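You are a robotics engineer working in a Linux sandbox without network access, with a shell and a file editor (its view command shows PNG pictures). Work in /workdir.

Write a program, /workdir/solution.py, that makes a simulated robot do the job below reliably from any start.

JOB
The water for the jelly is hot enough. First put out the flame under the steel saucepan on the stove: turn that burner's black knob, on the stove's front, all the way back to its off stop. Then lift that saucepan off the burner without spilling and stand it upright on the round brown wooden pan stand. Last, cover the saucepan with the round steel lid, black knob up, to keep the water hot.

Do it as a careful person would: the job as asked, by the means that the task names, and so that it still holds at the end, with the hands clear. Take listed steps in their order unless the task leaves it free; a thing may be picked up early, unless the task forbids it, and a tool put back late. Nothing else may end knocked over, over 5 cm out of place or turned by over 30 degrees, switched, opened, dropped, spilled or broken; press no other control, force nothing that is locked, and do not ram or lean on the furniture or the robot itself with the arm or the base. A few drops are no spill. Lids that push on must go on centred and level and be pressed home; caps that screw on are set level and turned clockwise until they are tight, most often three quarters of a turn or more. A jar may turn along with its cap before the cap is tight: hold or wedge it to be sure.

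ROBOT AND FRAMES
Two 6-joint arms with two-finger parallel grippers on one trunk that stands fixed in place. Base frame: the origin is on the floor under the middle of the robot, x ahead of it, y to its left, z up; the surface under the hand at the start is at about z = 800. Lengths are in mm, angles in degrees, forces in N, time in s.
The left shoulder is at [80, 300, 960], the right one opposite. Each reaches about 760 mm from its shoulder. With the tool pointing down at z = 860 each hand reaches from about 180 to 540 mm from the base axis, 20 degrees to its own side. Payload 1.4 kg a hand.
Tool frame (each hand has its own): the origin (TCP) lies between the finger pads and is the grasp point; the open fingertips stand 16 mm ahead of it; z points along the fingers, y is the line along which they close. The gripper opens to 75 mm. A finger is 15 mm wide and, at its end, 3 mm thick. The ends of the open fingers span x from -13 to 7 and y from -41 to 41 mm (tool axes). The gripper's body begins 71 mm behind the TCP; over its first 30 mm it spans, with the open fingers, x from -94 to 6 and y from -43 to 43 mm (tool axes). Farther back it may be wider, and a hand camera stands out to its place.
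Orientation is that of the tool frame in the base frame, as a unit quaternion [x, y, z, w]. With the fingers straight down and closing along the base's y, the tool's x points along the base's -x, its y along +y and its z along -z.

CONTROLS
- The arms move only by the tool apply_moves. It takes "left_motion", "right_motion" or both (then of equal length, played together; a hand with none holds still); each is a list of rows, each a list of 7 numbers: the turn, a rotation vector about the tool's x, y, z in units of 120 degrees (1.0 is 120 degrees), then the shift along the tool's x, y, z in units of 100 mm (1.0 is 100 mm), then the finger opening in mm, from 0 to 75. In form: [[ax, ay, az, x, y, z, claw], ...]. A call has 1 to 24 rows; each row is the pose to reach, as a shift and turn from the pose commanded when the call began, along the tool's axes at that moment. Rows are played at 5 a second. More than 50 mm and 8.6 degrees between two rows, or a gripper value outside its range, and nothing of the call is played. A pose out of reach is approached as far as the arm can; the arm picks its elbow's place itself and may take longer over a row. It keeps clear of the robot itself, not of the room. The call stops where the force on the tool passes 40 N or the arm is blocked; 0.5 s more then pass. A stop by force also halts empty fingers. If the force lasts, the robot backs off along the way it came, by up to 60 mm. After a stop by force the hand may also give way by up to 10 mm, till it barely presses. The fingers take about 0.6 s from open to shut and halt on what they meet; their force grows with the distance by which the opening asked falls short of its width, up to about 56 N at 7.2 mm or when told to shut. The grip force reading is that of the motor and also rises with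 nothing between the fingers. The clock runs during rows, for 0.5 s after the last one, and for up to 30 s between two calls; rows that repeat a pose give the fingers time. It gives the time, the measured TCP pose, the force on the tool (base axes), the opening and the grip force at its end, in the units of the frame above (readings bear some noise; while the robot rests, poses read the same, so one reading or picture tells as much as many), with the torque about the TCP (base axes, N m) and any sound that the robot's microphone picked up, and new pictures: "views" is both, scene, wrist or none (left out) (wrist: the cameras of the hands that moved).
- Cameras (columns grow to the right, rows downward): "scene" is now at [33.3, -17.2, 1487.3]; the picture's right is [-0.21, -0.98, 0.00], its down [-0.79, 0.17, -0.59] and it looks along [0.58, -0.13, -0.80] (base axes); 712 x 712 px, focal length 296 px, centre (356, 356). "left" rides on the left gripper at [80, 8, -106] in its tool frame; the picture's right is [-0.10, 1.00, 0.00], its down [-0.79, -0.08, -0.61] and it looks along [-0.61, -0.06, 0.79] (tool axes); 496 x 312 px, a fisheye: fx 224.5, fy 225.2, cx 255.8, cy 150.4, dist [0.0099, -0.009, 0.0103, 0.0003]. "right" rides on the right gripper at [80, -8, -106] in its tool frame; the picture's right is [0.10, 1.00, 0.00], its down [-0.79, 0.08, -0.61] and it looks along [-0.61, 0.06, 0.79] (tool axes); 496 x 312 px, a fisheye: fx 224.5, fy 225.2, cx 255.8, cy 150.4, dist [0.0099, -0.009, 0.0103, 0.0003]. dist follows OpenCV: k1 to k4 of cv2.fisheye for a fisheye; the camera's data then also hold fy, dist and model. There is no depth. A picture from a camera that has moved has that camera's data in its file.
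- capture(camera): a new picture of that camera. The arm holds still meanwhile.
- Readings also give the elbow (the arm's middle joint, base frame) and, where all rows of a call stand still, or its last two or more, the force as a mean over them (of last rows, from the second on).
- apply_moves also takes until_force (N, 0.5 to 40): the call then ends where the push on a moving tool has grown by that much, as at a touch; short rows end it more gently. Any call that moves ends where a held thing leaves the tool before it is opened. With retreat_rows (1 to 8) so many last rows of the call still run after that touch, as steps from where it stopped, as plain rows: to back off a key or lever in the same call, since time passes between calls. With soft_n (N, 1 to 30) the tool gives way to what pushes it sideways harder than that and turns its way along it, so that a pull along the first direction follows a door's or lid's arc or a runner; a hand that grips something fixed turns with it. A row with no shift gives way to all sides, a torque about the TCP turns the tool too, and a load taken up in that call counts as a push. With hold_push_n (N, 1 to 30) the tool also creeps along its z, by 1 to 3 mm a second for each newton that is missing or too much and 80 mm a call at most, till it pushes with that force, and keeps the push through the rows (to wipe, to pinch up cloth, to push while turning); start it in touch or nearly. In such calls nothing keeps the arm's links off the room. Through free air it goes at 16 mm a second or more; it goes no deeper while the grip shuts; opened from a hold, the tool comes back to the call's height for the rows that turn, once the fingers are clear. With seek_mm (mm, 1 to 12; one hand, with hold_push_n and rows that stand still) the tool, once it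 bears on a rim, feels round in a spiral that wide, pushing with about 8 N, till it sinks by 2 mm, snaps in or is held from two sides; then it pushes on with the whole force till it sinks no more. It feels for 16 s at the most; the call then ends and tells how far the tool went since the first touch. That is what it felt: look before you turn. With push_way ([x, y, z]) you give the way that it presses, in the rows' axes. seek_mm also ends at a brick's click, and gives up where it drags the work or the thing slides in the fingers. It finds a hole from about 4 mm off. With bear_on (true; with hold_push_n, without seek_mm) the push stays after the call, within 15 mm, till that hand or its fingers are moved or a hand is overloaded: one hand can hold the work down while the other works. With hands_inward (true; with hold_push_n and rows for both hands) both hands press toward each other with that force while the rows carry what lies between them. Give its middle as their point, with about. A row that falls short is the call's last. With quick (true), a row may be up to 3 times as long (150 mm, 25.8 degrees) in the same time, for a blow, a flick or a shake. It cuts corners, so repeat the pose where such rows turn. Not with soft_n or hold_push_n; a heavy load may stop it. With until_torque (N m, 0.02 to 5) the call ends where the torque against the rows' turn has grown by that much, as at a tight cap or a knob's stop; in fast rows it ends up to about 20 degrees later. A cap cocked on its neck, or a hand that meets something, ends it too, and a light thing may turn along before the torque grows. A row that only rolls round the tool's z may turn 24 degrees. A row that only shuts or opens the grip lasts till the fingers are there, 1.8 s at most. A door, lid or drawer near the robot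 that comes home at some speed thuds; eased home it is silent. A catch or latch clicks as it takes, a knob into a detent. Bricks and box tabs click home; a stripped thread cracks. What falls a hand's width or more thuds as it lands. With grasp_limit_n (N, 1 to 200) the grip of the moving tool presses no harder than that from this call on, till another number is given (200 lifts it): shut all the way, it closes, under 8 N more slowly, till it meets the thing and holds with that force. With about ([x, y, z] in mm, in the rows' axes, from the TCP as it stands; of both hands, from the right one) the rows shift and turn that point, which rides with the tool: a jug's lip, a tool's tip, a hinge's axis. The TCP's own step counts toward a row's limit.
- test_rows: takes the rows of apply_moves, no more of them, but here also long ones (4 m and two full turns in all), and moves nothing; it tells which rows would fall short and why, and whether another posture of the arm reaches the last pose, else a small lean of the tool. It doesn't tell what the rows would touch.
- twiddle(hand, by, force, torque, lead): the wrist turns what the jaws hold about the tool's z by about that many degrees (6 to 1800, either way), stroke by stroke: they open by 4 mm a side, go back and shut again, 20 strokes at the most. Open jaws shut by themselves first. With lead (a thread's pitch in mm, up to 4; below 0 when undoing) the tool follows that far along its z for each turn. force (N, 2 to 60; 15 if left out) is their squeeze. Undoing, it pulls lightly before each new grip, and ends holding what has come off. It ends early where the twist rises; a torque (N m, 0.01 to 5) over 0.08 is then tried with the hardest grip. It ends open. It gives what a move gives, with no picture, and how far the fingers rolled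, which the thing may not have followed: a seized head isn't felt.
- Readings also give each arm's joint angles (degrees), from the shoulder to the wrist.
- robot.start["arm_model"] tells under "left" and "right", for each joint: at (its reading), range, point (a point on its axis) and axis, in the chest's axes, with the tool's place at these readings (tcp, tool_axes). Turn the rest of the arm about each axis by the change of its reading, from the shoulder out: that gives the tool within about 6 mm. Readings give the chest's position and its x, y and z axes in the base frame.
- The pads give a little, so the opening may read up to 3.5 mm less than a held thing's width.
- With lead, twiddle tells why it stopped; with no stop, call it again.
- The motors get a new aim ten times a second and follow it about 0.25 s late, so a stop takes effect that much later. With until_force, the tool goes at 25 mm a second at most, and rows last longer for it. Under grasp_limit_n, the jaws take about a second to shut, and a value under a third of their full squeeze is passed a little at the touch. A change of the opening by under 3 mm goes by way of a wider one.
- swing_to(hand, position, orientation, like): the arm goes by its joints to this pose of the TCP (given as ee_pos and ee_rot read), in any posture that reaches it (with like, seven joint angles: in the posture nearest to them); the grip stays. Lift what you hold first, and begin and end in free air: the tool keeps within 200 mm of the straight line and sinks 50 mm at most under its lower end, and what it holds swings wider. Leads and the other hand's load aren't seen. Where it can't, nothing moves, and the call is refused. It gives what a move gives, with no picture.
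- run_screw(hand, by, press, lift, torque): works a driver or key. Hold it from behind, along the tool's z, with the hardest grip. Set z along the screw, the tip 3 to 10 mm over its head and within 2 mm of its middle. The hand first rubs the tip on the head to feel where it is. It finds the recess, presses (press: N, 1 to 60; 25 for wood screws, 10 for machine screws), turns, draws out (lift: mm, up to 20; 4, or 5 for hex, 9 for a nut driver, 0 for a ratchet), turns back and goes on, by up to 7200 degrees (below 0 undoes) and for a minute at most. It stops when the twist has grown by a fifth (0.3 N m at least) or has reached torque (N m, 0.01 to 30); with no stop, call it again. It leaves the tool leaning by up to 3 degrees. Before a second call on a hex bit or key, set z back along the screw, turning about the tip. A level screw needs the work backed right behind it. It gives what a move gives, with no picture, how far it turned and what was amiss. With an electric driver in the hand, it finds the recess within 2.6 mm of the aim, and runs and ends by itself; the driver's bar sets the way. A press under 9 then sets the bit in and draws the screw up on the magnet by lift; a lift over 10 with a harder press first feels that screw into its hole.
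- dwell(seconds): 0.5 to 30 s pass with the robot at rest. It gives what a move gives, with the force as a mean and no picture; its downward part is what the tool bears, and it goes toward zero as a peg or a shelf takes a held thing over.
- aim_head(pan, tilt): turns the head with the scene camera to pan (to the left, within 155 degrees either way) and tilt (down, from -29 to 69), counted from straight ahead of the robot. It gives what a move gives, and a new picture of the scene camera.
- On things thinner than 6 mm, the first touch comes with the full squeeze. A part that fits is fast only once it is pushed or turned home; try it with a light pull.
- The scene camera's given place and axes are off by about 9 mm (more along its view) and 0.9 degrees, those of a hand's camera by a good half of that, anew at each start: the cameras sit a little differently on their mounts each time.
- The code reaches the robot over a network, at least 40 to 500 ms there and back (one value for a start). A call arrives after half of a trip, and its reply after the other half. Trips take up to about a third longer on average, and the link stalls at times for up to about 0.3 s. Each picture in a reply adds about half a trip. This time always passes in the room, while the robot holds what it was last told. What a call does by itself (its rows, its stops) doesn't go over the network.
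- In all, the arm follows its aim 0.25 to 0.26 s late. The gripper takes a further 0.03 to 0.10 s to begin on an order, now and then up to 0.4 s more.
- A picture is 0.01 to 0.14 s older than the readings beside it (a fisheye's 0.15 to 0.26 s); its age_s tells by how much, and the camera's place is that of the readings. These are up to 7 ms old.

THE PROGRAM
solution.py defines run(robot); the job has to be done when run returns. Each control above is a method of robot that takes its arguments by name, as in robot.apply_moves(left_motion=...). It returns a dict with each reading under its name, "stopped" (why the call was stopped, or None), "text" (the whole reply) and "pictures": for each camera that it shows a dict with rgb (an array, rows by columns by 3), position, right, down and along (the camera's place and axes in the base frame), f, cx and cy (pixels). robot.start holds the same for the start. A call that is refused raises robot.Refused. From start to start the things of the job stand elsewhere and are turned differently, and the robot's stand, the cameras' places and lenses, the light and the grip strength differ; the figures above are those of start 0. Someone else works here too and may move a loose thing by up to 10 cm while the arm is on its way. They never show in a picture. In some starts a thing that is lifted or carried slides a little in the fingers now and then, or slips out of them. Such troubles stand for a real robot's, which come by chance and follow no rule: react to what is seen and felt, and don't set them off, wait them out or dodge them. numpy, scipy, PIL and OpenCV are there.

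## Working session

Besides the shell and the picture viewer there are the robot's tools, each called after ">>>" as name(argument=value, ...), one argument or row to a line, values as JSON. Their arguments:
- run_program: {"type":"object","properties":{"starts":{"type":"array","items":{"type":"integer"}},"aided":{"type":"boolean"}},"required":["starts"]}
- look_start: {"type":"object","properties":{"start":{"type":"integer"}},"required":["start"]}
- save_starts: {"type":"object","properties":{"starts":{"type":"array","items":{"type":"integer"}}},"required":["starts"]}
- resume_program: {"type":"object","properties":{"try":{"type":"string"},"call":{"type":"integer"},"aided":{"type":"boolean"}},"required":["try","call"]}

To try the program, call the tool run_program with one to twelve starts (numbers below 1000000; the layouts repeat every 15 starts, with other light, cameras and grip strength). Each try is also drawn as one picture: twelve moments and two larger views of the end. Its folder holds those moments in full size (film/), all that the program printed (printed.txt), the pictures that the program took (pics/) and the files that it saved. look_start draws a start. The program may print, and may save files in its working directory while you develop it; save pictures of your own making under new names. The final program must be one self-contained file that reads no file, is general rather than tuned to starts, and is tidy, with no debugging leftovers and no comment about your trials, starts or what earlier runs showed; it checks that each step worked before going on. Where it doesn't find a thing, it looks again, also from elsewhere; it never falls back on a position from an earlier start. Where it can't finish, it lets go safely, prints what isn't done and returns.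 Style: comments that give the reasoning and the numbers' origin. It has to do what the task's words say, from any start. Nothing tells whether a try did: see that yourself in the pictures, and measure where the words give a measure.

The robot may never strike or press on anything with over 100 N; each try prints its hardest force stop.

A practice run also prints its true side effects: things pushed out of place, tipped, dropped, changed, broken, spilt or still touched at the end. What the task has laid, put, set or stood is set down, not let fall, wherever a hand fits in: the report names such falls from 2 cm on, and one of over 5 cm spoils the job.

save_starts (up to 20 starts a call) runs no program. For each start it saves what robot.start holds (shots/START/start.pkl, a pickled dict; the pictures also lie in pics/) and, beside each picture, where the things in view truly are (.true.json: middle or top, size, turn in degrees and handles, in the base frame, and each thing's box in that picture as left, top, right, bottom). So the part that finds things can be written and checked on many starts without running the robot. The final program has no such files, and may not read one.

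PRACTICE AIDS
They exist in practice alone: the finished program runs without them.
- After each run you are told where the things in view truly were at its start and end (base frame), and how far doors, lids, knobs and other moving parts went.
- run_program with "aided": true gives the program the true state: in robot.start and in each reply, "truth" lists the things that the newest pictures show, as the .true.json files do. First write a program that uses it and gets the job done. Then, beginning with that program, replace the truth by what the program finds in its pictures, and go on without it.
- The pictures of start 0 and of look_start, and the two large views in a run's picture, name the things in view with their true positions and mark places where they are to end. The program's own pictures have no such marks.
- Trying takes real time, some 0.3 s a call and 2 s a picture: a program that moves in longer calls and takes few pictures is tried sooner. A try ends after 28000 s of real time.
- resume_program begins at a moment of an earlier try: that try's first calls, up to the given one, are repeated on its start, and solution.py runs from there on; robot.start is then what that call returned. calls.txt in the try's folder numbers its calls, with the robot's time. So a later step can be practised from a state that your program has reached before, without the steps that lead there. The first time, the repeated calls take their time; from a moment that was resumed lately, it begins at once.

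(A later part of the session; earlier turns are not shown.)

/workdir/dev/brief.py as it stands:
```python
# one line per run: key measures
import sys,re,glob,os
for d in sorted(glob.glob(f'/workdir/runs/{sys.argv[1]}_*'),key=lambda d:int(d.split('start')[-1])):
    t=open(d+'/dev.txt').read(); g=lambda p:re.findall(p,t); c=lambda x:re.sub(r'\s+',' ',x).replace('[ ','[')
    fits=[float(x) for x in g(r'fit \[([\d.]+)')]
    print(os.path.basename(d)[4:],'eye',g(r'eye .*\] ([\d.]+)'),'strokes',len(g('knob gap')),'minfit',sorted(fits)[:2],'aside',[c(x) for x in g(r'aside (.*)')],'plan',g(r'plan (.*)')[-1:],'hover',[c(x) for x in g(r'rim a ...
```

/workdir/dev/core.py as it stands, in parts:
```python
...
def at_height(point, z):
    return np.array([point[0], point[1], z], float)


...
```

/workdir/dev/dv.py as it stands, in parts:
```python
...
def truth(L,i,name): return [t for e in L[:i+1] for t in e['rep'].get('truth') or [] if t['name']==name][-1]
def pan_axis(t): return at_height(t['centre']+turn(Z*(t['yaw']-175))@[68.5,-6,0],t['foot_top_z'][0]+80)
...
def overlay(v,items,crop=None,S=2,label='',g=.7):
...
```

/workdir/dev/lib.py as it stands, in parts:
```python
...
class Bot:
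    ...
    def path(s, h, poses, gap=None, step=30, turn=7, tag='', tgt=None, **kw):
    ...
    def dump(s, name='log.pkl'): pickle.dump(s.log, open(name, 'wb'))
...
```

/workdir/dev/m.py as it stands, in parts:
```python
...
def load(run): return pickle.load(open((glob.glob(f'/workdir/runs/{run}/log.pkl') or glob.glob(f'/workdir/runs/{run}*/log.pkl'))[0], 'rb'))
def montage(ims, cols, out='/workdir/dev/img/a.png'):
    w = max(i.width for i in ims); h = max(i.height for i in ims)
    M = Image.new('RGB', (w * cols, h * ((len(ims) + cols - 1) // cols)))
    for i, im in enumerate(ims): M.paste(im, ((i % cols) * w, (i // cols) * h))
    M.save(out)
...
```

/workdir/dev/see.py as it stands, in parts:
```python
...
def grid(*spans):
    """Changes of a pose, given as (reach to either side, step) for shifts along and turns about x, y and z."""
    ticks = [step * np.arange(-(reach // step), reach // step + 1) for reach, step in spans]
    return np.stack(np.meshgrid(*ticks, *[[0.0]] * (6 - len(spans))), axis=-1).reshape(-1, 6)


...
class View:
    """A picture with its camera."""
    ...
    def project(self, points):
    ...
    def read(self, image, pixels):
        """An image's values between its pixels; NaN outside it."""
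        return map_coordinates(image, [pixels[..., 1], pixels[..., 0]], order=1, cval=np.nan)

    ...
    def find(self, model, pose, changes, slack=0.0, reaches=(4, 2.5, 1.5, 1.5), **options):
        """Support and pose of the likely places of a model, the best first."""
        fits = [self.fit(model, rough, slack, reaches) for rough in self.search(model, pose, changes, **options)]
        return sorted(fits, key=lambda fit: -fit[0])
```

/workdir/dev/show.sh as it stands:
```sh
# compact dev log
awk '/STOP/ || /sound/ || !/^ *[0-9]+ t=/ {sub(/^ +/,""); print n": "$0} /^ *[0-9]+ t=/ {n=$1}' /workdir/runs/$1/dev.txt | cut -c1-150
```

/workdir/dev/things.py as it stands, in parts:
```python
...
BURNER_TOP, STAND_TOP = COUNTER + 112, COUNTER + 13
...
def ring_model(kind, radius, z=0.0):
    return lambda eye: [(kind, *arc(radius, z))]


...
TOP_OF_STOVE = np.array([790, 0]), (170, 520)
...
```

>>> run_program(
  starts=[61,76,64,73,53,57,59,47],
  aided=true,
)

```text
start 61: the program ran to its end; ended at 190 s after 138 calls; force stops 0; side effects: none; picture: runs/022_start61/film.png
truly, at the start (base frame, mm): left burner knob middle [579.0, 3.0, 856.0], turned to 90.0 degrees (shut 0.0, open 140.0); steel saucepan middle [697.0, 6.0, 970.0], turned 175.0 degrees; wooden pan stand middle [348.0, -16.0, 807.0], turned -95.0 degrees; saucepan lid middle [430.0, -186.0, 816.0], turned -91.0 degrees; blue measuring spoon middle [444.0, -322.0, 808.0], turned 7.0 degrees; right burner knob middle [579.0, -352.0, 856.0], turned to 0.0 degrees (shut 0.0, open 140.0); round cake mould middle [645.0, 315.0, 829.0], turned -90.0 degrees; banana slice middle [596.0, 518.0, 818.0], turned -41.0 degrees; banana slice middle [596.0, 519.0, 809.0],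 turned -35.0 degrees; banana slice middle [592.0, 563.0, 818.0], turned -84.0 degrees; banana slice middle [593.0, 561.0, 809.0], turned -76.0 degrees; banana slice middle [627.0, 543.0, 816.0], turned -34.0 degrees; drip tray middle [757.0, -351.0, 884.0], turned -90.0 degrees; burner head middle [757.0, -351.0, 884.0], turned -90.0 degrees; pan support middle [757.0, -351.0, 901.0], turned -90.0 degrees; banana slice middle [602.0, 597.0, 818.0], turned 30.0 degrees
truly, at the end (base frame, mm): left burner knob middle [579.0, 3.0, 856.0], turned to 0.0 degrees (shut 0.0, open 140.0); steel saucepan middle [316.0, -70.0, 871.0], turned -119.0 degrees; wooden pan stand middle [348.0, -16.0, 806.0], turned -95.0 degrees; saucepan lid middle [352.0, -12.0, 907.0], turned -83.0 degrees; tea towel middle [448.0, -688.0, 803.0], its own corners [[281.0, -574.0, 801.0], [283.0, -579.0, 803.0], [290.0, -578.0, 804.0], [294.0, -578.0, 806.0]], 26% lying open; blue measuring spoon middle [444.0, -322.0, 808.0], turned 7.0 degrees; banana slice middle [596.0, 518.0, 818.0], turned -41.0 degrees; banana slice middle [592.0, 563.0, 818.0], turned -84.0 degrees; right burner knob middle [579.0, -352.0, 856.0], turned to 0.0 degrees (shut 0.0, open 140.0); banana slice middle [602.0, 597.0, 818.0], turned 30.0 degrees; banana slice middle [627.0, 543.0, 816.0], turned -34.0 degrees; spoilt banana slice middle [634.0, 490.0, 809.0], turned 96.0 degrees; mango cube middle [654.0, 513.0, 825.0], turned -153.0 degrees; kiwi slice middle [643.0, 592.0, 813.0], turned 170.0 degrees; mango cube middle [658.0, 540.0, 826.0], turned 87.0 degrees; mango cube middle [654.0, 511.0, 812.0], turned -151.0 degrees
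truly, parts that move: left burner knob turns from 0 (shut) to 140 (open) degrees: 90 at the start, -0 to 90.2 on the way, 0 at the end; right burner knob turns from 0 (shut) to 140 (open) degrees: 0 at the start, 0 to 0 on the way, 0 at the end
Mishap: the right arm stopped in row 10 (right hand): the held thing left the tool; the commanded pose is now the measured one
Done: the flame is out, and the pan stands covered on its stand.

start 76: the program ran to its end; ended at 203 s after 140 calls; force stops 0; side effects: none; picture: runs/022_start76/film.png
truly, at the start (base frame, mm): left burner knob middle [579.0, 3.0, 856.0], turned to 90.0 degrees (shut 0.0, open 140.0); steel saucepan middle [697.0, 6.0, 970.0], turned 175.0 degrees; wooden pan stand middle [348.0, -16.0, 807.0], turned -95.0 degrees; saucepan lid middle [430.0, -186.0, 816.0], turned -91.0 degrees; blue measuring spoon middle [444.0, -322.0, 808.0], turned 7.0 degrees; right burner knob middle [579.0, -352.0, 856.0], turned to 0.0 degrees (shut 0.0, open 140.0); round cake mould middle [645.0, 315.0, 829.0], turned -90.0 degrees; banana slice middle [596.0, 518.0, 818.0], turned -41.0 degrees; banana slice middle [592.0, 563.0, 818.0], turned -84.0 degrees; banana slice middle [593.0, 561.0, 809.0], turned -76.0 degrees; banana slice middle [627.0, 543.0, 816.0], turned -34.0 degrees; drip tray middle [757.0, -351.0, 884.0], turned -90.0 degrees; burner head middle [757.0, -351.0, 884.0], turned -90.0 degrees; pan support middle [757.0, -351.0, 901.0], turned -90.0 degrees; banana slice middle [602.0, 597.0, 818.0], turned 30.0 degrees; banana slice middle [602.0, 597.0, 809.0], turned 21.0 degrees
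truly, at the end (base frame, mm): left burner knob middle [579.0, 3.0, 856.0], turned to 0.0 degrees (shut 0.0, open 140.0); steel saucepan middle [312.0, -76.0, 871.0], turned -122.0 degrees; wooden pan stand middle [348.0, -16.0, 806.0], turned -95.0 degrees; saucepan lid middle [349.0, -18.0, 907.0], turned -86.0 degrees; tea towel middle [448.0, -688.0, 803.0], its own corners [[281.0, -574.0, 801.0], [283.0, -579.0, 803.0], [290.0, -578.0, 804.0], [294.0, -578.0, 806.0]], 26% lying open; blue measuring spoon middle [444.0, -322.0, 808.0], turned 7.0 degrees; banana slice middle [596.0, 518.0, 818.0], turned -41.0 degrees; banana slice middle [592.0, 563.0, 818.0], turned -84.0 degrees; banana slice middle [593.0, 561.0, 809.0], turned -76.0 degrees; right burner knob middle [579.0, -352.0, 856.0], turned to 0.0 degrees (shut 0.0, open 140.0); banana slice middle [602.0, 597.0, 818.0], turned 30.0 degrees; banana slice middle [627.0, 543.0, 816.0], turned -34.0 degrees; spoilt banana slice middle [634.0, 490.0, 809.0], turned 96.0 degrees; mango cube middle [654.0, 513.0, 825.0], turned -153.0 degrees; kiwi slice middle [643.0, 592.0, 813.0], turned 170.0 degrees; mango cube middle [658.0, 540.0, 826.0], turned 87.0 degrees
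truly, parts that move: left burner knob turns from 0 (shut) to 140 (open) degrees: 90 at the start, -0 to 90 on the way, 0 at the end; right burner knob turns from 0 (shut) to 140 (open) degrees: 0 at the start, 0 to 0 on the way, 0 at the end
Mishap: the right hand does not see the lid
Done: the flame is out, and the pan stands covered on its stand.

start 64: the program ran to its end; ended at 244 s after 147 calls; force stops 0; side effects: none; picture: runs/022_start64/film.png
truly, at the start (base frame, mm): left burner knob middle [579.0, 3.0, 856.0], turned to 90.0 degrees (shut 0.0, open 140.0); steel saucepan middle [697.0, 6.0, 970.0], turned 175.0 degrees; wooden pan stand middle [406.0, -8.0, 807.0], turned -64.0 degrees; saucepan lid middle [400.0, -284.0, 816.0], turned -90.0 degrees; blue measuring spoon middle [444.0, -417.0, 808.0], turned 7.0 degrees; right burner knob middle [579.0, -352.0, 856.0], turned to 0.0 degrees (shut 0.0, open 140.0); round cake mould middle [645.0, 315.0, 829.0], turned -90.0 degrees; banana slice middle [596.0, 518.0, 818.0], turned -41.0 degrees; banana slice middle [596.0, 519.0, 809.0], turned -35.0 degrees; spoilt banana slice middle [634.0, 490.0, 809.0], turned 96.0 degrees; banana slice middle [592.0, 563.0, 818.0], turned -84.0 degrees; banana slice middle [593.0, 561.0, 809.0], turned -76.0 degrees; mango cube middle [654.0, 513.0, 825.0], turned -153.0 degrees; banana slice middle [627.0, 543.0, 816.0], turned -34.0 degrees; mango cube middle [654.0, 511.0, 812.0], turned -151.0 degrees; banana slice middle [623.0, 545.0, 808.0], turned -27.0 degrees
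truly, at the end (base frame, mm): left burner knob middle [579.0, 3.0, 856.0], turned to 0.0 degrees (shut 0.0, open 140.0); steel saucepan middle [366.0, -66.0, 871.0], turned -125.0 degrees; wooden pan stand middle [406.0, -8.0, 806.0], turned -64.0 degrees; saucepan lid middle [407.0, -7.0, 907.0], turned -55.0 degrees; blue measuring spoon middle [444.0, -417.0, 808.0], turned 7.0 degrees; tea towel middle [448.0, -688.0, 803.0], its own corners [[281.0, -574.0, 801.0], [283.0, -579.0, 803.0], [290.0, -578.0, 804.0], [294.0, -578.0, 806.0]], 26% lying open; banana slice middle [596.0, 518.0, 818.0], turned -41.0 degrees; banana slice middle [592.0, 563.0, 818.0], turned -84.0 degrees; banana slice middle [593.0, 561.0, 809.0], turned -76.0 degrees; right burner knob middle [579.0, -352.0, 856.0], turned to 0.0 degrees (shut 0.0, open 140.0); banana slice middle [602.0, 597.0, 818.0], turned 30.0 degrees; banana slice middle [627.0, 543.0, 816.0], turned -34.0 degrees; spoilt banana slice middle [634.0, 490.0, 809.0], turned 96.0 degrees; mango cube middle [654.0, 513.0, 825.0], turned -153.0 degrees; mango cube middle [658.0, 540.0, 826.0], turned 87.0 degrees; kiwi slice middle [643.0, 592.0, 813.0], turned 170.0 degrees
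truly, parts that move: left burner knob turns from 0 (shut) to 140 (open) degrees: 90 at the start, -0 to 90.1 on the way, 0 at the end; right burner knob turns from 0 (shut) to 140 (open) degrees: 0 at the start, 0 to 0 on the way, 0 at the end
Mishap: the right arm stopped in row 10 (right hand): the held thing left the tool; the commanded pose is now the measured one
Done: the flame is out, and the pan stands covered on its stand.

start 73: the program ran to its end; ended at 163 s after 111 calls; force stops 0; side effects: none; picture: runs/022_start73/film.png
truly, at the start (base frame, mm): left burner knob middle [629.0, -247.0, 856.0], turned to 90.0 degrees (shut 0.0, open 140.0); steel saucepan middle [747.0, -244.0, 970.0], turned 175.0 degrees; wooden pan stand middle [444.0, 198.0, 807.0], turned -106.0 degrees; saucepan lid middle [401.0, -92.0, 816.0], turned 141.0 degrees; blue measuring spoon middle [494.0, -329.0, 808.0], turned 7.0 degrees; banana slice middle [642.0, 313.0, 818.0], turned -84.0 degrees; banana slice middle [643.0, 311.0, 809.0], turned -76.0 degrees; banana slice middle [646.0, 268.0, 818.0], turned -41.0 degrees; banana slice middle [646.0, 269.0, 809.0], turned -35.0 degrees; banana slice middle [652.0, 347.0, 818.0], turned 30.0 degrees; banana slice middle [677.0, 293.0, 816.0], turned -34.0 degrees; spoilt banana slice middle [684.0, 240.0, 809.0], turned 96.0 degrees; kiwi slice middle [693.0, 342.0, 813.0], turned 170.0 degrees; mango cube middle [704.0, 263.0, 825.0], turned -153.0 degrees; mango cube middle [708.0, 290.0, 826.0], turned 87.0 degrees; mango cube middle [704.0, 261.0, 812.0], turned -151.0 degrees
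truly, at the end (base frame, mm): left burner knob middle [629.0, -247.0, 856.0], turned to 0.0 degrees (shut 0.0, open 140.0); steel saucepan middle [437.0, 129.0, 870.0], turned -93.0 degrees; wooden pan stand middle [444.0, 198.0, 806.0], turned -106.0 degrees; saucepan lid middle [441.0, 195.0, 907.0], turned 135.0 degrees; blue measuring spoon middle [494.0, -329.0, 808.0], turned 7.0 degrees; right burner knob middle [629.0, -602.0, 856.0], turned to 0.0 degrees (shut 0.0, open 140.0); green grape middle [632.0, 543.0, 812.0], turned -24.0 degrees; black grape middle [637.0, 520.0, 812.0], turned -111.0 degrees; green grape middle [649.0, 498.0, 812.0], turned 82.0 degrees; orange segment middle [654.0, 562.0, 811.0], turned 95.0 degrees; orange segment middle [665.0, 513.0, 812.0], turned 141.0 degrees; black grape middle [666.0, 482.0, 812.0], turned 69.0 degrees; banana slice middle [652.0, 347.0, 818.0], turned 30.0 degrees
truly, parts that move: left burner knob turns from 0 (shut) to 140 (open) degrees: 90 at the start, -0 to 90.2 on the way, 0 at the end; right burner knob turns from 0 (shut) to 140 (open) degrees: 0 at the start, 0 to 0 on the way, 0 at the end; right crockery cupboard door turns from 0 (shut) to 108 (open) degrees: 0 at the start, 0 to 0 on the way, 0 at the end
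Done: the flame is out, and the pan stands covered on its stand.

start 53: the program ran to its end; ended at 213 s after 138 calls; force stops 0; side effects: none; picture: runs/022_start53/film.png
truly, at the start (base frame, mm): left burner knob middle [579.0, 3.0, 856.0], turned to 90.0 degrees (shut 0.0, open 140.0); steel saucepan middle [697.0, 6.0, 970.0], turned 175.0 degrees; wooden pan stand middle [360.0, 78.0, 807.0], turned 131.0 degrees; saucepan lid middle [426.0, -167.0, 816.0], turned -86.0 degrees; blue measuring spoon middle [444.0, -330.0, 808.0], turned 7.0 degrees; right burner knob middle [579.0, -352.0, 856.0], turned to 0.0 degrees (shut 0.0, open 140.0); round cake mould middle [645.0, 315.0, 829.0], turned -90.0 degrees; banana slice middle [596.0, 518.0, 818.0], turned -41.0 degrees; banana slice middle [596.0, 519.0, 809.0], turned -35.0 degrees; banana slice middle [592.0, 563.0, 818.0], turned -84.0 degrees; banana slice middle [593.0, 561.0, 809.0], turned -76.0 degrees; banana slice middle [627.0, 543.0, 816.0], turned -34.0 degrees; banana slice middle [623.0, 545.0, 808.0], turned -27.0 degrees; mango cube middle [658.0, 540.0, 826.0], turned 87.0 degrees; drip tray middle [757.0, -351.0, 884.0], turned -90.0 degrees; burner head middle [757.0, -351.0, 884.0], turned -90.0 degrees
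truly, at the end (base frame, mm): left burner knob middle [579.0, 3.0, 856.0], turned to 0.0 degrees (shut 0.0, open 140.0); steel saucepan middle [330.0, 9.0, 871.0], turned -107.0 degrees; wooden pan stand middle [360.0, 78.0, 806.0], turned 131.0 degrees; saucepan lid middle [352.0, 75.0, 907.0], turned -53.0 degrees; blue measuring spoon middle [444.0, -330.0, 808.0], turned 7.0 degrees; tea towel middle [448.0, -688.0, 803.0], its own corners [[281.0, -574.0, 801.0], [283.0, -579.0, 803.0], [290.0, -578.0, 804.0], [294.0, -578.0, 806.0]], 26% lying open; right burner knob middle [579.0, -352.0, 856.0], turned to 0.0 degrees (shut 0.0, open 140.0); banana slice middle [596.0, 518.0, 818.0], turned -41.0 degrees; banana slice middle [592.0, 563.0, 818.0], turned -84.0 degrees; banana slice middle [596.0, 519.0, 809.0], turned -35.0 degrees; banana slice middle [593.0, 561.0, 809.0], turned -76.0 degrees; banana slice middle [602.0, 597.0, 818.0], turned 30.0 degrees; banana slice middle [602.0, 597.0, 809.0], turned 21.0 degrees; banana slice middle [627.0, 543.0, 816.0], turned -34.0 degrees; spoilt banana slice middle [634.0, 490.0, 809.0], turned 96.0 degrees; mango cube middle [654.0, 513.0, 825.0], turned -153.0 degrees
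truly, parts that move: left burner knob turns from 0 (shut) to 140 (open) degrees: 90 at the start, -0 to 90.1 on the way, 0 at the end; right burner knob turns from 0 (shut) to 140 (open) degrees: 0 at the start, 0 to 0 on the way, 0 at the end
Mishap: the pan is not to be seen
Mishap: the pan is not to be seen
Mishap: the pan is not to be seen
Mishap: the pan is not to be seen
Mishap: the pan is not to be seen
Done: the flame is out, and the pan stands covered on its stand.

start 57: the program ran to its end; ended at 203 s after 116 calls; force stops 0; side effects: none; picture: runs/022_start57/film.png
truly, at the start (base frame, mm): left burner knob middle [579.0, 3.0, 856.0], turned to 90.0 degrees (shut 0.0, open 140.0); steel saucepan middle [697.0, 6.0, 970.0], turned 175.0 degrees; wooden pan stand middle [383.0, 130.0, 807.0], turned 30.0 degrees; saucepan lid middle [467.0, -176.0, 816.0], turned -4.0 degrees; blue measuring spoon middle [444.0, -323.0, 808.0], turned 7.0 degrees; right burner knob middle [579.0, -352.0, 856.0], turned to 0.0 degrees (shut 0.0, open 140.0); round cake mould middle [645.0, 315.0, 829.0], turned -90.0 degrees; banana slice middle [596.0, 518.0, 818.0], turned -41.0 degrees; banana slice middle [596.0, 519.0, 809.0], turned -35.0 degrees; banana slice middle [592.0, 563.0, 818.0], turned -84.0 degrees; banana slice middle [593.0, 561.0, 809.0], turned -76.0 degrees; banana slice middle [627.0, 543.0, 816.0], turned -34.0 degrees; mango cube middle [658.0, 540.0, 826.0], turned 87.0 degrees; mango cube middle [659.0, 540.0, 811.0], turned 85.0 degrees; drip tray middle [757.0, -351.0, 884.0], turned -90.0 degrees; burner head middle [757.0, -351.0, 884.0], turned -90.0 degrees
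truly, at the end (base frame, mm): left burner knob middle [579.0, 3.0, 856.0], turned to 0.0 degrees (shut 0.0, open 140.0); steel saucepan middle [367.0, 61.0, 871.0], turned -104.0 degrees; wooden pan stand middle [383.0, 130.0, 806.0], turned 30.0 degrees; saucepan lid middle [385.0, 126.0, 907.0], turned 32.0 degrees; tea towel middle [448.0, -688.0, 803.0], its own corners [[281.0, -574.0, 801.0], [283.0, -579.0, 803.0], [290.0, -578.0, 804.0], [294.0, -578.0, 806.0]], 26% lying open; blue measuring spoon middle [444.0, -323.0, 808.0], turned 7.0 degrees; banana slice middle [596.0, 518.0, 818.0], turned -41.0 degrees; banana slice middle [592.0, 563.0, 818.0], turned -84.0 degrees; banana slice middle [596.0, 519.0, 809.0], turned -35.0 degrees; banana slice middle [593.0, 561.0, 809.0], turned -76.0 degrees; right burner knob middle [579.0, -352.0, 856.0], turned to 0.0 degrees (shut 0.0, open 140.0); banana slice middle [602.0, 597.0, 818.0], turned 30.0 degrees; banana slice middle [627.0, 543.0, 816.0], turned -34.0 degrees; spoilt banana slice middle [634.0, 490.0, 809.0], turned 96.0 degrees; mango cube middle [654.0, 513.0, 825.0], turned -153.0 degrees; mango cube middle [658.0, 540.0, 826.0], turned 87.0 degrees
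truly, parts that move: left burner knob turns from 0 (shut) to 140 (open) degrees: 90 at the start, -0 to 90 on the way, 0 at the end; right burner knob turns from 0 (shut) to 140 (open) degrees: 0 at the start, 0 to 0 on the way, 0 at the end
Done: the flame is out, and the pan stands covered on its stand.

start 59: the program ran to its end; ended at 176 s after 112 calls; force stops 0; side effects: none; picture: runs/022_start59/film.png
truly, at the start (base frame, mm): left burner knob middle [579.0, 3.0, 856.0], turned to 90.0 degrees (shut 0.0, open 140.0); steel saucepan middle [697.0, 6.0, 970.0], turned 175.0 degrees; wooden pan stand middle [441.0, 97.0, 807.0], turned -147.0 degrees; saucepan lid middle [400.0, -281.0, 816.0], turned -90.0 degrees; blue measuring spoon middle [444.0, -413.0, 808.0], turned 7.0 degrees; right burner knob middle [579.0, -352.0, 856.0], turned to 0.0 degrees (shut 0.0, open 140.0); round cake mould middle [645.0, 315.0, 829.0], turned -90.0 degrees; banana slice middle [596.0, 518.0, 818.0], turned -41.0 degrees; banana slice middle [596.0, 519.0, 809.0], turned -35.0 degrees; banana slice middle [592.0, 563.0, 818.0], turned -84.0 degrees; banana slice middle [593.0, 561.0, 809.0], turned -76.0 degrees; banana slice middle [627.0, 543.0, 816.0], turned -34.0 degrees; banana slice middle [623.0, 545.0, 808.0], turned -27.0 degrees; mango cube middle [658.0, 540.0, 826.0], turned 87.0 degrees; drip tray middle [757.0, -351.0, 884.0], turned -90.0 degrees; burner head middle [757.0, -351.0, 884.0], turned -90.0 degrees
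truly, at the end (base frame, mm): left burner knob middle [579.0, 3.0, 856.0], turned to 0.0 degrees (shut 0.0, open 140.0); steel saucepan middle [419.0, 27.0, 870.0], turned -107.0 degrees; wooden pan stand middle [441.0, 97.0, 806.0], turned -147.0 degrees; saucepan lid middle [439.0, 94.0, 907.0], turned -47.0 degrees; blue measuring spoon middle [444.0, -413.0, 808.0], turned 7.0 degrees; tea towel middle [448.0, -688.0, 803.0], its own corners [[281.0, -574.0, 801.0], [283.0, -579.0, 803.0], [290.0, -578.0, 804.0], [294.0, -578.0, 806.0]], 26% lying open; right burner knob middle [579.0, -352.0, 856.0], turned to 0.0 degrees (shut 0.0, open 140.0); banana slice middle [596.0, 518.0, 818.0], turned -41.0 degrees; banana slice middle [592.0, 563.0, 818.0], turned -84.0 degrees; banana slice middle [602.0, 597.0, 818.0], turned 30.0 degrees; banana slice middle [627.0, 543.0, 816.0], turned -34.0 degrees; spoilt banana slice middle [634.0, 490.0, 809.0], turned 96.0 degrees; mango cube middle [654.0, 513.0, 825.0], turned -153.0 degrees; kiwi slice middle [643.0, 592.0, 813.0], turned 170.0 degrees; mango cube middle [658.0, 540.0, 826.0], turned 87.0 degrees; mango cube middle [654.0, 511.0, 812.0], turned -151.0 degrees
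truly, parts that move: left burner knob turns from 0 (shut) to 140 (open) degrees: 90 at the start, -0 to 90.4 on the way, 0 at the end; right burner knob turns from 0 (shut) to 140 (open) degrees: 0 at the start, 0 to 0 on the way, 0 at the end
Done: the flame is out, and the pan stands covered on its stand.

start 47: the program ran to its end; ended at 188 s after 140 calls; force stops 0; side effects: none; picture: runs/022_start47/film.png
truly, at the start (base frame, mm): left burner knob middle [629.0, -147.0, 856.0], turned to 90.0 degrees (shut 0.0, open 140.0); steel saucepan middle [747.0, -144.0, 970.0], turned 175.0 degrees; wooden pan stand middle [405.0, 237.0, 807.0], turned 59.0 degrees; saucepan lid middle [400.0, -111.0, 816.0], turned 131.0 degrees; blue measuring spoon middle [494.0, -285.0, 808.0], turned 7.0 degrees; banana slice middle [646.0, 368.0, 818.0], turned -41.0 degrees; banana slice middle [642.0, 413.0, 818.0], turned -84.0 degrees; banana slice middle [643.0, 411.0, 809.0], turned -76.0 degrees; spoilt banana slice middle [684.0, 340.0, 809.0], turned 96.0 degrees; banana slice middle [652.0, 447.0, 818.0], turned 30.0 degrees; banana slice middle [677.0, 393.0, 816.0], turned -34.0 degrees; banana slice middle [673.0, 395.0, 808.0], turned -27.0 degrees; right burner knob middle [629.0, -502.0, 856.0], turned to 0.0 degrees (shut 0.0, open 140.0); mango cube middle [704.0, 363.0, 825.0], turned -153.0 degrees; mango cube middle [704.0, 361.0, 812.0], turned -151.0 degrees; mango cube middle [708.0, 390.0, 826.0], turned 87.0 degrees
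truly, at the end (base frame, mm): left burner knob middle [629.0, -147.0, 856.0], turned to 0.0 degrees (shut 0.0, open 140.0); steel saucepan middle [395.0, 171.0, 871.0], turned -92.0 degrees; wooden pan stand middle [405.0, 237.0, 806.0], turned 59.0 degrees; saucepan lid middle [398.0, 237.0, 907.0], turned 124.0 degrees; blue measuring spoon middle [494.0, -285.0, 808.0], turned 7.0 degrees; right burner knob middle [629.0, -502.0, 856.0], turned to 0.0 degrees (shut 0.0, open 140.0); banana slice middle [642.0, 413.0, 818.0], turned -84.0 degrees; black grape middle [637.0, 620.0, 812.0], turned -111.0 degrees; banana slice middle [652.0, 447.0, 818.0], turned 30.0 degrees; green grape middle [632.0, 643.0, 812.0], turned -24.0 degrees; banana slice middle [643.0, 411.0, 809.0], turned -76.0 degrees; banana slice middle [652.0, 447.0, 809.0], turned 21.0 degrees; green grape middle [649.0, 598.0, 812.0], turned 82.0 degrees; tea towel middle [498.0, -838.0, 803.0], its own corners [[331.0, -724.0, 801.0], [333.0, -729.0, 803.0], [340.0, -728.0, 804.0], [344.0, -728.0, 806.0]], 26% lying open; banana slice middle [646.0, 368.0, 818.0], turned -41.0 degrees; black grape middle [666.0, 582.0, 812.0], turned 69.0 degrees
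truly, parts that move: left burner knob turns from 0 (shut) to 140 (open) degrees: 90 at the start, -0 to 90.2 on the way, 0 at the end; right burner knob turns from 0 (shut) to 140 (open) degrees: 0 at the start, 0 to 0 on the way, 0 at the end; right crockery cupboard door turns from 0 (shut) to 108 (open) degrees: 0 at the start, 0 to 0 on the way, 0 at the end
Mishap: the left hand does not see the lid
Done: the flame is out, and the pan stands covered on its stand.
```

```bash
cd /workdir/dev; sh show.sh 022_start53 | grep -v "fit \[0.[6-9]" | sed -n '/resting/,$p' | cut -c1-130| head -50; grep -E "survey" ../runs/022_start53/dev.txt | cut -c1-80 | head -12; python3 brief.py 022 | cut -c1-330
```

```text
75: resting [332.4  78.4 893. ] (np.float64(165.11514515482497), 78)
75: plan 20 right [(65, 22), (65, 54)]
77: flame 0.0
79: pan in tool [ -5.7   4.3 105.7] [ 1.6  0.7 -3.4]
81: pan in tool [-6.5  2.  56. ] [ 1.7  0.7 -3.3]
84: pan in tool [-6.6 -1.3  8.9] [ 2.2  0.8 -3.7]
86: pan in tool [-7.3  1.3  8.7]
86: TRUE pan axis [766.8  -0.1] handle [ 617.    7. 1006.] tilt 0 yaw 175.0 z [912.0, 1028.0]
86: resting [ 415.7   48.6 1054.7] (np.float64(162.47425362552593), 75)
87: state [ 415.7   48.6 1054.7   75.     1. ]
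87: TRUE pan axis [402.1  56.7] handle [ 359.  -87. 1070.] tilt 2 yaw -109.0 z [969.0, 1094.0]
88: stand [-0.3  0.   0. ]
88: resting [370.4  73.6 940.7] (np.float64(170.94587919845804), np.float64(78.0))
89: state [370.4  73.6 940.7  78.    1. ]
89: TRUE pan axis [361.5  78.7] handle [326. -67. 963.] tilt 2 yaw -106.0 z [862.0, 988.0]
90: rim at hover [11.2  1.1 45. ]
91: state [359.2  72.4 895.7  78.    0. ]
91: TRUE pan axis [351.1  76.1] handle [313. -69. 908.] tilt 0 yaw -107.0 z [813.0, 930.0]
92: rim down [-4.7 -1.8  0. ]
92: stand [0. 0. 0.]
93: TRUE pan axis [351.1  76.1] handle [313. -69. 907.] tilt 0 yaw -107.0 z [813.0, 928.0]
94: retreat 41.64720477544077
94: TRUE pan axis [351.1  76.1] handle [313. -69. 907.] tilt 0 yaw -107.0 z [813.0, 928.0]
97: rim at end [-4.9 -2.2 80. ]
97: TRUE pan axis [351.1  76.1] handle [313. -69. 907.] tilt 0 yaw -107.0 z [813.0, 928.0]
97: TRUE wooden pan stand [360.0, 78.0, 806.0] 0 [800.0, 813.0]
99: plan 20 right [(60, 22), (60, 55)]
105: seat [350.8  73.2 899.7] [-0.6 -1.  57. ]
107: seat [350.7  73.4 899.8] [-0.6 -1.  57. ]
111: fit [1.0, 1.0, 1.0]
114: fit [1.0, 1.0, 1.0]
121: lid in tool [0.2 0.6 5.6] [-0.5 -0.2 57. ]
121: TRUE saucepan lid [426.0, -167.0, 816.0] 0 [800.0, 833.0]
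125: pan meanwhile [0.  0.1 0. ]
127: held [-0.3  1.2  5. ] 0.23126565995871523
127: TRUE saucepan lid [352.0, 72.0, 984.0] 1 [966.0, 1001.0]
129: held [-0.6  1.1  4.9] 0.4875636693794523
129: TRUE saucepan lid [351.0, 74.0, 943.0] 0 [926.0, 960.0]
132: TRUE saucepan lid [352.0, 74.0, 908.0] 0 [891.0, 925.0]
133: TRUE saucepan lid [352.0, 75.0, 907.0] 0 [891.0, 924.0]
134: laid [-0.1  0.9 -0.3] 0.5302047131387319
138: lid at end [ 1.1 -0.5 28. ]
138: TRUE saucepan lid [352.0, 75.0, 907.0] 0 [891.0, 924.0]
138: TRUE pan axis [351.1  76.1] handle [313. -69. 907.] tilt 0 yaw -107.0 z [813.0, 928.0]
  9 t=13.5 put_out_flame>survey aim_head PIC
 10 t=None put_out_flame>survey capture PIC
 11 t=15.9 put_out_flame>survey aim_head PIC
 12 t=18.0 put_out_flame>survey aim_head PIC
 13 t=19.9 put_out_flame>survey aim_head PIC
 14 t=None put_out_flame>survey capture PIC
 15 t=22.2 put_out_flame>survey aim_head PIC
 16 t=24.1 put_out_flame>survey aim_head PIC
 17 t=26.1 put_out_flame>survey aim_head PIC
 18 t=28.0 put_out_flame>survey aim_head PIC
 19 t=None put_out_flame>survey capture PIC
 20 t=30.3 put_out_flame>survey aim_head PIC
start47 eye ['0.96', '0.72'] strokes 2 minfit [0.16, 0.16] aside [] plan ['8 left [(45, -1), (45, -9)]'] hover ['[-17.5 5. 45. ]'] end ['[-4.4 3.5 80. ]'] laid ['[-0.1 -0.5 0.1] 0.6754'] lid ['[1.4 -1. 28. ]'] ['the left hand does not see the lid'] []
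start53 eye ['0.96', '0.84'] strokes 2 minfit [0.76, 0.79] aside [] plan ['20 right [(60, 22), (60, 55)]'] hover ['[11.2 1.1 45. ]'] end ['[-4.9 -2.2 80. ]'] laid ['[-0.1 0.9 -0.3] 0.5302'] lid ['[1.1 -0.5 28. ]'] ['the pan is not to be seen', 'the pan is not to be seen', 'the pan is not to be seen', 'the pan is not to be seen',
start57 eye ['0.95', '0.84'] strokes 2 minfit [0.74, 0.76] aside [] plan ['20 right [(55, 17), (55, 53)]'] hover ['[-4.5 8.5 45. ]'] end ['[4.5 -1.5 80. ]'] laid ['[0.4 0.3 0.1] 0.391510'] lid ['[2.2 -1. 28. ]'] [] []
start59 eye ['0.88', '0.88'] strokes 2 minfit [0.72, 0.75] aside [] plan ['20 right [(55, 1), (55, 45)]'] hover ['[-6.1 3.9 45. ]'] end ['[1.1 -2.7 80. ]'] laid ['[0.2 0.8 0.7] 0.182636'] lid ['[0.5 1.5 28. ]'] [] []
start61 eye ['0.92', '0.85'] strokes 2 minfit [0.69, 0.69] aside [] plan ['18 right [(55, 39), (55, 46)]'] hover ['[-19. 5.5 45. ]'] end ['[4.3 5.3 80. ]'] laid ['[0.4 0.8 0.5] 0.790523'] lid ['[2.2 -2. 28. ]'] ['the right arm stopped in row 10 (right hand): the held thing left the tool; the commanded pose is now the measured on
start64 eye ['0.98', '0.81'] strokes 2 minfit [0.79, 0.79] aside [] plan ['20 right [(55, 3), (55, 40)]'] hover ['[4.3 4.4 45. ]'] end ['[1.9 -1.5 80. ]'] laid ['[2. 1.6 0.8] 0.5721700'] lid ['[2.6 1.6 28. ]'] ['the right arm stopped in row 10 (right hand): the held thing left the tool; the commanded pose is now the measured one
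start73 eye ['0.95', '0.82'] strokes 2 minfit [0.74, 0.77] aside [] plan ['11 left [(45, -8), (45, -15)]'] hover ['[0.3 -9. 45. ]'] end ['[-0.6 -0.6 80. ]'] laid ['[-0.4 0.9 -0.1] 1.0166'] lid ['[1.6 -0.2 28. ]'] [] []
start76 eye ['0.93', '0.83'] strokes 2 minfit [0.33, 0.35] aside [] plan ['12 right [(55, 34), (55, 45)]'] hover ['[9.4 0.4 45. ]'] end ['[1.8 -0.6 80. ]'] laid ['[0.2 0.6 0.3] 0.455147'] lid ['[1.8 -1.2 28. ]'] ['the right hand does not see the lid'] []
```

```bash
cd /workdir/dev; cat > t50.py <<'E'
exec(open('dv.py').read()); note=lambda *a:None
L=load('022_start53'); ims=[]
for i in range(9,40):
    e=L[i]
    if 'scene' not in (e['rep'].get('pictures') or {}): continue
    v=View(e['rep']['pictures']['scene']); h=BURNER_TOP+80; t=np.array([766.8,0,h])
    fits=v.find(ring_model("line",72),(at_height(TOP_OF_STOVE[0],h),UPRIGHT),grid((170,4),(520,4)),tries=8,distance=30)
    s=''
    for sp,(p,_) in fits[:3]:
        sc=(h-v.eye[2])/(p[2]-v.eye[2]); s+=f' {sp:.2f} sc{sc:.3f} {(v.eye+(p-v.eye)*sc-t)[:2]}'
    print(i,e['kw'],s)
    if len(ims)<4 and i!=10:
        c=v.project(t).astype(int); crop=(c[0]-60,c[1]-45,c[0]+60,c[1]+45)
        ims.append(overlay(v,[(ring_model('line',72),fits[0][1])],crop,5,str(i)))
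montage(ims,2)
E
rm -f img/a.png; python3 t50.py
```

```text
9 {'pan': 0, 'tilt': 50}  0.19 sc1.025 [ -28.4 -469.2] 0.18 sc1.003 [  16.9 -498.5] 0.17 sc0.995 [ 60.4 202.3]
10 {'camera': 'scene'}  0.25 sc1.036 [ -92.5 -511.5] 0.18 sc0.997 [ 58.5 211.7] 0.18 sc1.001 [  16.8 -498.9]
11 {'pan': 20, 'tilt': 56}  0.17 sc0.997 [ 58.5 203.2] 0.17 sc1.024 [ -22.3 -473.2] 0.15 sc0.999 [  17.1 -503.3]
12 {'pan': -20, 'tilt': 56}  0.20 sc1.010 [ -34.6 -464.7] 0.14 sc0.997 [ 58.4 203.1] 0.13 sc1.007 [ 91.2 -33.1]
13 {'pan': 0, 'tilt': 40}  0.33 sc0.968 [-131.4  361.4] 0.20 sc1.015 [ -22.7 -470.6] 0.16 sc1.004 [172.7 141. ]
14 {'camera': 'scene'}  0.27 sc0.962 [-130.8  361.2] 0.21 sc1.012 [ -21.3 -469.9] 0.17 sc1.005 [  29.4 -496.3]
15 {'pan': 0, 'tilt': 50}  0.26 sc0.996 [-137.   346.7] 0.21 sc0.975 [  5.2 359.8] 0.19 sc1.020 [ -27.2 -468.8]
16 {'pan': 20, 'tilt': 56}  0.16 sc1.022 [ -22.8 -473.8] 0.14 sc0.995 [-119.  -156.2] 0.13 sc0.992 [ 55.9 207.1]
17 {'pan': -20, 'tilt': 56}  0.27 sc1.040 [ -99.4 -507. ] 0.21 sc0.955 [-92.9 284.2] 0.18 sc0.997 [ -33.8 -465.3]
18 {'pan': 0, 'tilt': 40}  0.33 sc0.989 [-127.4    9.5] 0.27 sc1.006 [-28.4 -93.6] 0.20 sc1.020 [ -21.7 -470.2]
19 {'camera': 'scene'}  0.30 sc1.012 [-27.9 -93.2] 0.23 sc1.015 [ -22.6 -470.8] 0.17 sc1.017 [ 17.7 488.8]
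20 {'pan': 0, 'tilt': 50}  0.30 sc0.997 [-137.   347.7] 0.20 sc1.025 [ -27.2 -468. ] 0.16 sc1.006 [  18.  -497.7]
21 {'pan': 20, 'tilt': 56}  0.27 sc0.990 [-141.1  359.4] 0.17 sc1.026 [ -22.5 -473.3] 0.17 sc0.997 [-119.3 -156.1]
22 {'pan': -20, 'tilt': 56}  0.24 sc0.988 [ -37.8 -139.6] 0.23 sc0.978 [-39.3 -96.9] 0.20 sc1.004 [ -34.2 -465.7]
23 {'pan': 0, 'tilt': 40}  0.29 sc0.980 [-126.5    9.1] 0.22 sc1.016 [-89.8 285.7] 0.22 sc1.028 [ -23.4 -469.7]
24 {'camera': 'scene'}  0.29 sc0.972 [-130.6  361.9] 0.21 sc1.024 [ -23.4 -470.3] 0.14 sc1.008 [ 185.4 -207.7]
25 {'pan': 0, 'tilt': 50}  0.23 sc1.013 [-93.9 266.2] 0.21 sc0.988 [-136.6  345.8] 0.20 sc1.020 [ -27.4 -468.6]
26 {'pan': 20, 'tilt': 56}  0.24 sc0.999 [-121.5  220.6] 0.17 sc1.030 [ -21.2 -470.9] 0.17 sc0.998 [  14.2 -505.6]
27 {'pan': -20, 'tilt': 56}  0.24 sc0.965 [-139.   357.8] 0.20 sc1.008 [ -35.2 -465.2] 0.14 sc1.000 [ 58.8 204.5]
28 {'pan': 0, 'tilt': 40}  0.26 sc0.978 [-131.3  362.4] 0.22 sc1.017 [ -21.2 -469.4] 0.17 sc1.003 [  23.2 -499.9]
29 {'camera': 'scene'}  0.31 sc0.980 [-131.4  362.5] 0.29 sc0.977 [-126.4    8.6] 0.21 sc1.018 [ -21.3 -469.4]
30 {'pan': 0, 'tilt': 50}  0.29 sc0.967 [-35.7 -96.3] 0.23 sc1.030 [ -27.6 -468.2] 0.18 sc1.000 [  19.1 -495.2]
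31 {'pan': 20, 'tilt': 56}  0.32 sc0.973 [-142.2  357.9] 0.28 sc1.006 [-124.3    8.4] 0.17 sc1.026 [ -20.3 -471.1]
32 {'pan': -20, 'tilt': 56}  0.24 sc1.022 [ -35.9 -141.8] 0.23 sc1.039 [-100.5 -510.4] 0.20 sc1.009 [ -34.1 -464.8]
33 {'pan': 0, 'tilt': 40}  0.27 sc1.010 [-29.4 -94. ] 0.24 sc0.996 [-122.7  320.9] 0.22 sc1.027 [ -23.3 -470.1]
34 {'camera': 'scene'}  0.29 sc1.011 [-28.9 -93.9] 0.29 sc1.002 [-125.4   12.1] 0.23 sc1.018 [ -22.9 -470.8]
35 {'pan': 0, 'tilt': 50}  0.26 sc1.047 [ -91.2 -509.5] 0.24 sc1.001 [-137.5  347.2] 0.16 sc0.997 [ 59.1 210.1]
36 {'pan': 20, 'tilt': 56}  0.22 sc0.995 [-116.4  -11.7] 0.21 sc1.092 [-106.4  288.1] 0.17 sc0.992 [ 57.6 201. ]
37 {'pan': -20, 'tilt': 56}  0.84 sc0.955 [-42.   -0.2] 0.20 sc1.012 [ -34.7 -465.1] 0.18 sc1.011 [-96.7 281.5]
```

View /workdir/dev/img/a.png

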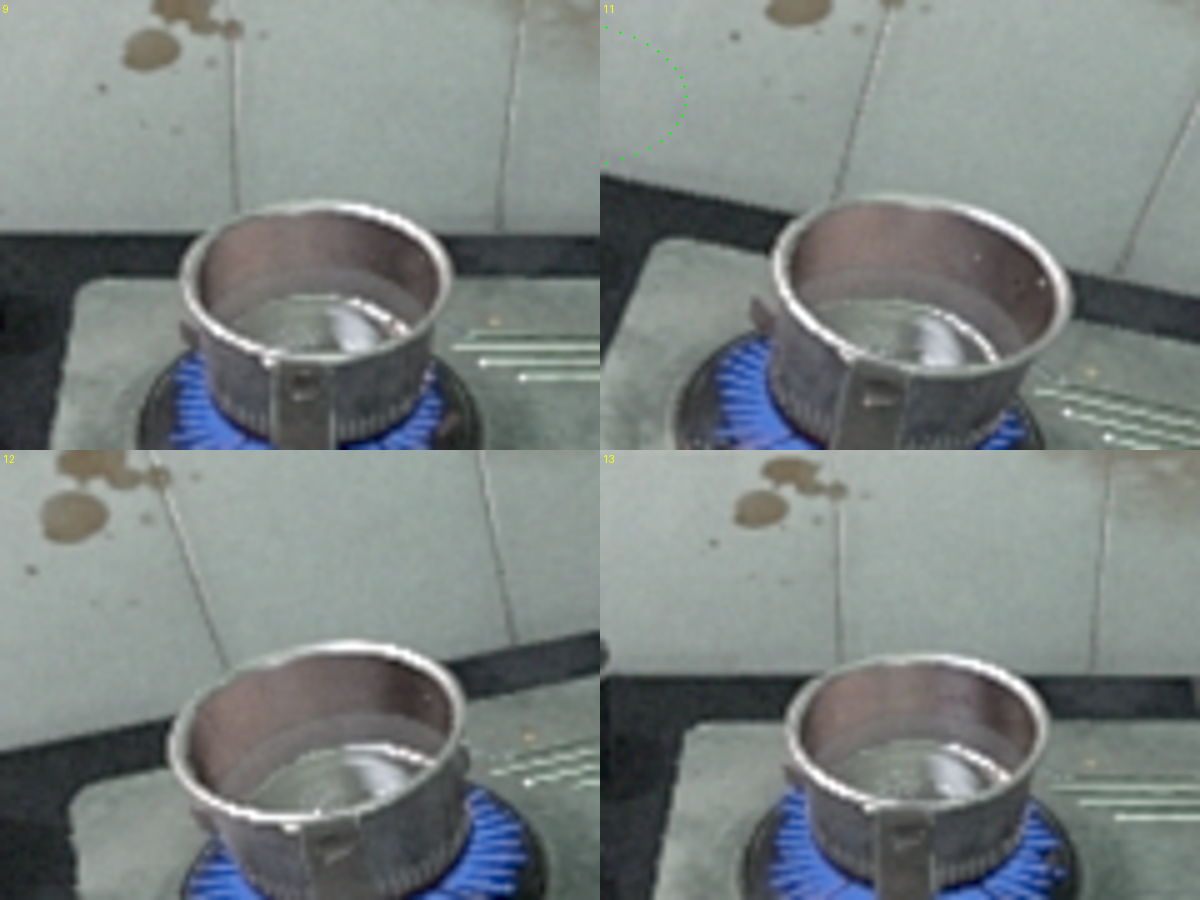

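```bash
cd /workdir/dev; cat > t51.py <<'E'
exec(open('dv.py').read()); note=lambda *a:None
import os
D={}
for d in sorted(glob.glob('/workdir/runs/0*_start*')):
    if not os.path.exists(d+'/log.pkl') or int(os.path.basename(d)[:3])<14: continue
    n=int(d.split('start')[-1]); L=load(os.path.basename(d)); items=[]
    for i,e in enumerate(L):
        if 'scene' in (e['rep'].get('pictures') or {}) and 'survey' in e['who'] and e['rep'].get('truth'):
            try: T={k:truth(L,i,k) for k in ('steel saucepan','wooden pan stand','saucepan lid')}
            except IndexError: continue
            kind=e['who'].split('>')[0]
            if kind not in [x[0] for x in items] or kind=='cover_pan': items.append((kind,e['rep']['pictures']['scene'],T))
    if len(items)>len(D.get(n,[])): D[n]=items
pickle.dump(D,open('heads.pkl','wb')); print(len(D),[len(v) for v in D.values()])
E
python3 t51.py; cat > t52.py <<'E'
exec(open('dv.py').read()); note=lambda *a:None
D=pickle.load(open('heads.pkl','rb')); R=[]
for n,items in sorted(D.items()):
    kind,pic,T=items[0]; v=View(pic); row=[]
    for model,t in ((ring_model('line',72),pan_axis(T['steel saucepan'])),(ring_model('bright',79),at_height(T['saucepan lid']['centre'],802)),(ring_model('brown',73),at_height(T['wooden pan stand']['centre'],813))):
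        sp,(p,_)=v.find(model,(t,UPRIGHT),grid((45,3),(30,3),(36,9)),tries=2)[0]
        sc=(t[2]-v.eye[2])/(p[2]-v.eye[2]); row.append(np.r_[sp*100,sc*100-100,(v.eye+(p-v.eye)*sc-t)[:2],p-t])
    print(n,*[np.round(r).astype(int) for r in row]); R.append(row)
print(np.mean(R,0)); print(np.std(R,0))
E
python3 t52.py
```

```text
35 [5, 33, 7, 4, 7, 6, 4, 5, 4, 4, 4, 4, 4, 4, 4, 4, 7, 2, 4, 4, 4, 4, 4, 4, 5, 4, 6, 5, 4, 4, 4, 5, 5, 4, 5]
0 [ 90   3   4  -1 -17   2  15] [100   3  -6  -6 -18  -1  20] [ 69   1 -15   0 -19  -2   7]
3 [ 90  -2  -7   1  11   2 -12] [100  -1   6   2  12   4  -9] [79  0  3 -5  5 -4 -2]
5 [89  1  4  6  0  6  3] [100   2   3  -8  -4  -5  16] [ 86   2  -4  -3 -11  -5  13]
7 [93  4 27  0 -2  0 19] [100   3  11  -5  -1  -5  21] [63  2  2 -1 -6 -6 15]
9 [89  1 -3  0 -9  0  4] [100   1  -7  -3 -10  -3   6] [ 59   1 -12  -2 -18  -5   9]
10 [87  4 44 14 13 13 20] [100   3  32   8  17  12  23] [65  2 21 12 15  8 12]
20 [ 89  -3 -12   5   8   6 -15] [100  -1   5   2   7   1  -5] [84  0 -3 -2 -4 -2  2]
21 [84  1  8  0  3  1  3] [100   2   4   0  -2   2  11] [76  2 -1  3 -9 -2 16]
22 [89  1 19 16 13 16  4] [100   1  17  18  12  18   7] [56  0 14 19 14 19  1]
23 [ 88  -2  -1   0  15   0 -12] [100   0   4   4   6   3  -3] [82  0  3  3  4  3 -1]
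24 [ 86  -2 -10   0   5   0 -11] [100  -1  -2  -3   1  -3  -5] [ 61  -2  -8  -6   0  -2 -13]
25 [ 87  -2 -20 -10  -6 -10 -10] [100   0 -15  -8 -16  -7   2] [ 67  -1 -15  -7 -12  -4  -8]
26 [ 91   1  18 -12   7 -13   7] [100   2  14 -11   8 -10  11] [ 55  -2  11 -13  17  -9 -12]
27 [ 86  -3 -11   1  11   1 -16] [100   0  -4   6  -2   6  -2] [ 62  -2  -2   3   4   5 -11]
28 [ 79  -5 -26  -6  11 -18 -25] [100  -2  -2  -6   5  -8 -12] [ 76  -2  -2 -13   6 -10 -14]
29 [87  1 24  1 13  1  7] [100   3  20  -7  10   1  18] [74  2 13 -3  5 -5 14]
30 [82  1 10 21  6 22  3] [100   2   5  20  -2  23  13] [64  2 -1 25 -8 21 14]
31 [86  1 16  8  6  8  7] [100   2  13   3   5   6  13] [92  2  6  5  0  5 13]
32 [ 84   6  45 -10   2  -2  27] [100   5  17  -9   0  -3  31] [85  5 11  3 -6 -8 31]
33 [ 89   0  -7 -10  -5 -10  -1] [100   1  -6 -10  -9 -11   5] [ 77   1 -11 -13 -16 -17   9]
34 [ 90  -4 -24   4   6   4 -21] [100  -1 -10   7  -7   4  -6] [ 90   0 -13   4 -11   4  -3]
35 [94  1  4 18  0 17  3] [100   0   3  17   2  17   2] [86  1 -1 17 -5 16  7]
43 [ 78  -3 -19  -9   5 -17 -16] [100   0  -6  -5  -5  -5  -2] [78  1 -4 -5 -6 -6  4]
45 [ 84  -2  -6  -3  10  -6 -11] [100   0   2  -2   3  -2  -1] [69 -1  0 -5  2 -4 -5]
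46 [ 91  -4 -22  -7  10  -7 -23] [100  -2  -7   1   0  -3 -14] [ 94  -2  -7  -1  -1  -1 -13]
47 [83  1  7  2  0  4  4] [100   2   0   2  -8   4  15] [ 86   2  -4   8 -12   2  15]
49 [93  4 35  2  8  2 18] [100   2  21  -4  13   2  15] [91  4 17  0  4  0 24]
53 [ 83  -5 -42  -6  -7  -7 -26] [100  -1 -27  -4 -24  -6  -5] [ 81  -1 -28  -7 -24  -6  -9]
57 [88 -1 -5  1  6  1 -7] [100   1   0   2  -4   3   6] [61 -1 -3  1 -1  2 -5]
58 [82  2 12 -8 -2 -4  8] [100   2   0  -5  -9  -3  16] [ 77   3  -4   2 -14  -3  17]
59 [91 -1 -3 -9  3 -9 -4] [100   0   4 -10   3  -9   3] [ 79   0  -2 -13   0 -13  -2]
61 [85  2 13 10  2 10  8] [100   3   4  10  -6  15  17] [92  3  1 13 -8 13 20]
64 [89 -1 -4  8  6  8 -7] [100   1   6   3   3   5   5] [91  2 -2  3 -7  3 10]
73 [75 -2 -1 10 12  6 -8] [100   0   6   6   5   6   1] [78  1  0  4 -3  2  5]
76 [ 92  -4 -20   6   9   6 -21] [100  -1  -3   5   0   4  -5] [93  0 -6  3 -5  3 -2]
[[ 86.9  -0.4   1.4   1.2   4.5   1.   -2.4]
 [100.    0.9   2.9   0.3  -0.4   1.5   5.9]
 [ 76.6   0.7  -1.2   0.8  -3.7  -0.2   4.6]]
[[ 4.2  2.7 19.4  8.4  7.1  9.  13.5]
 [ 0.   1.6 10.9  7.9  8.9  8.  10.8]
 [11.6  1.7  9.7  8.7  9.3  8.2 11.3]]
```

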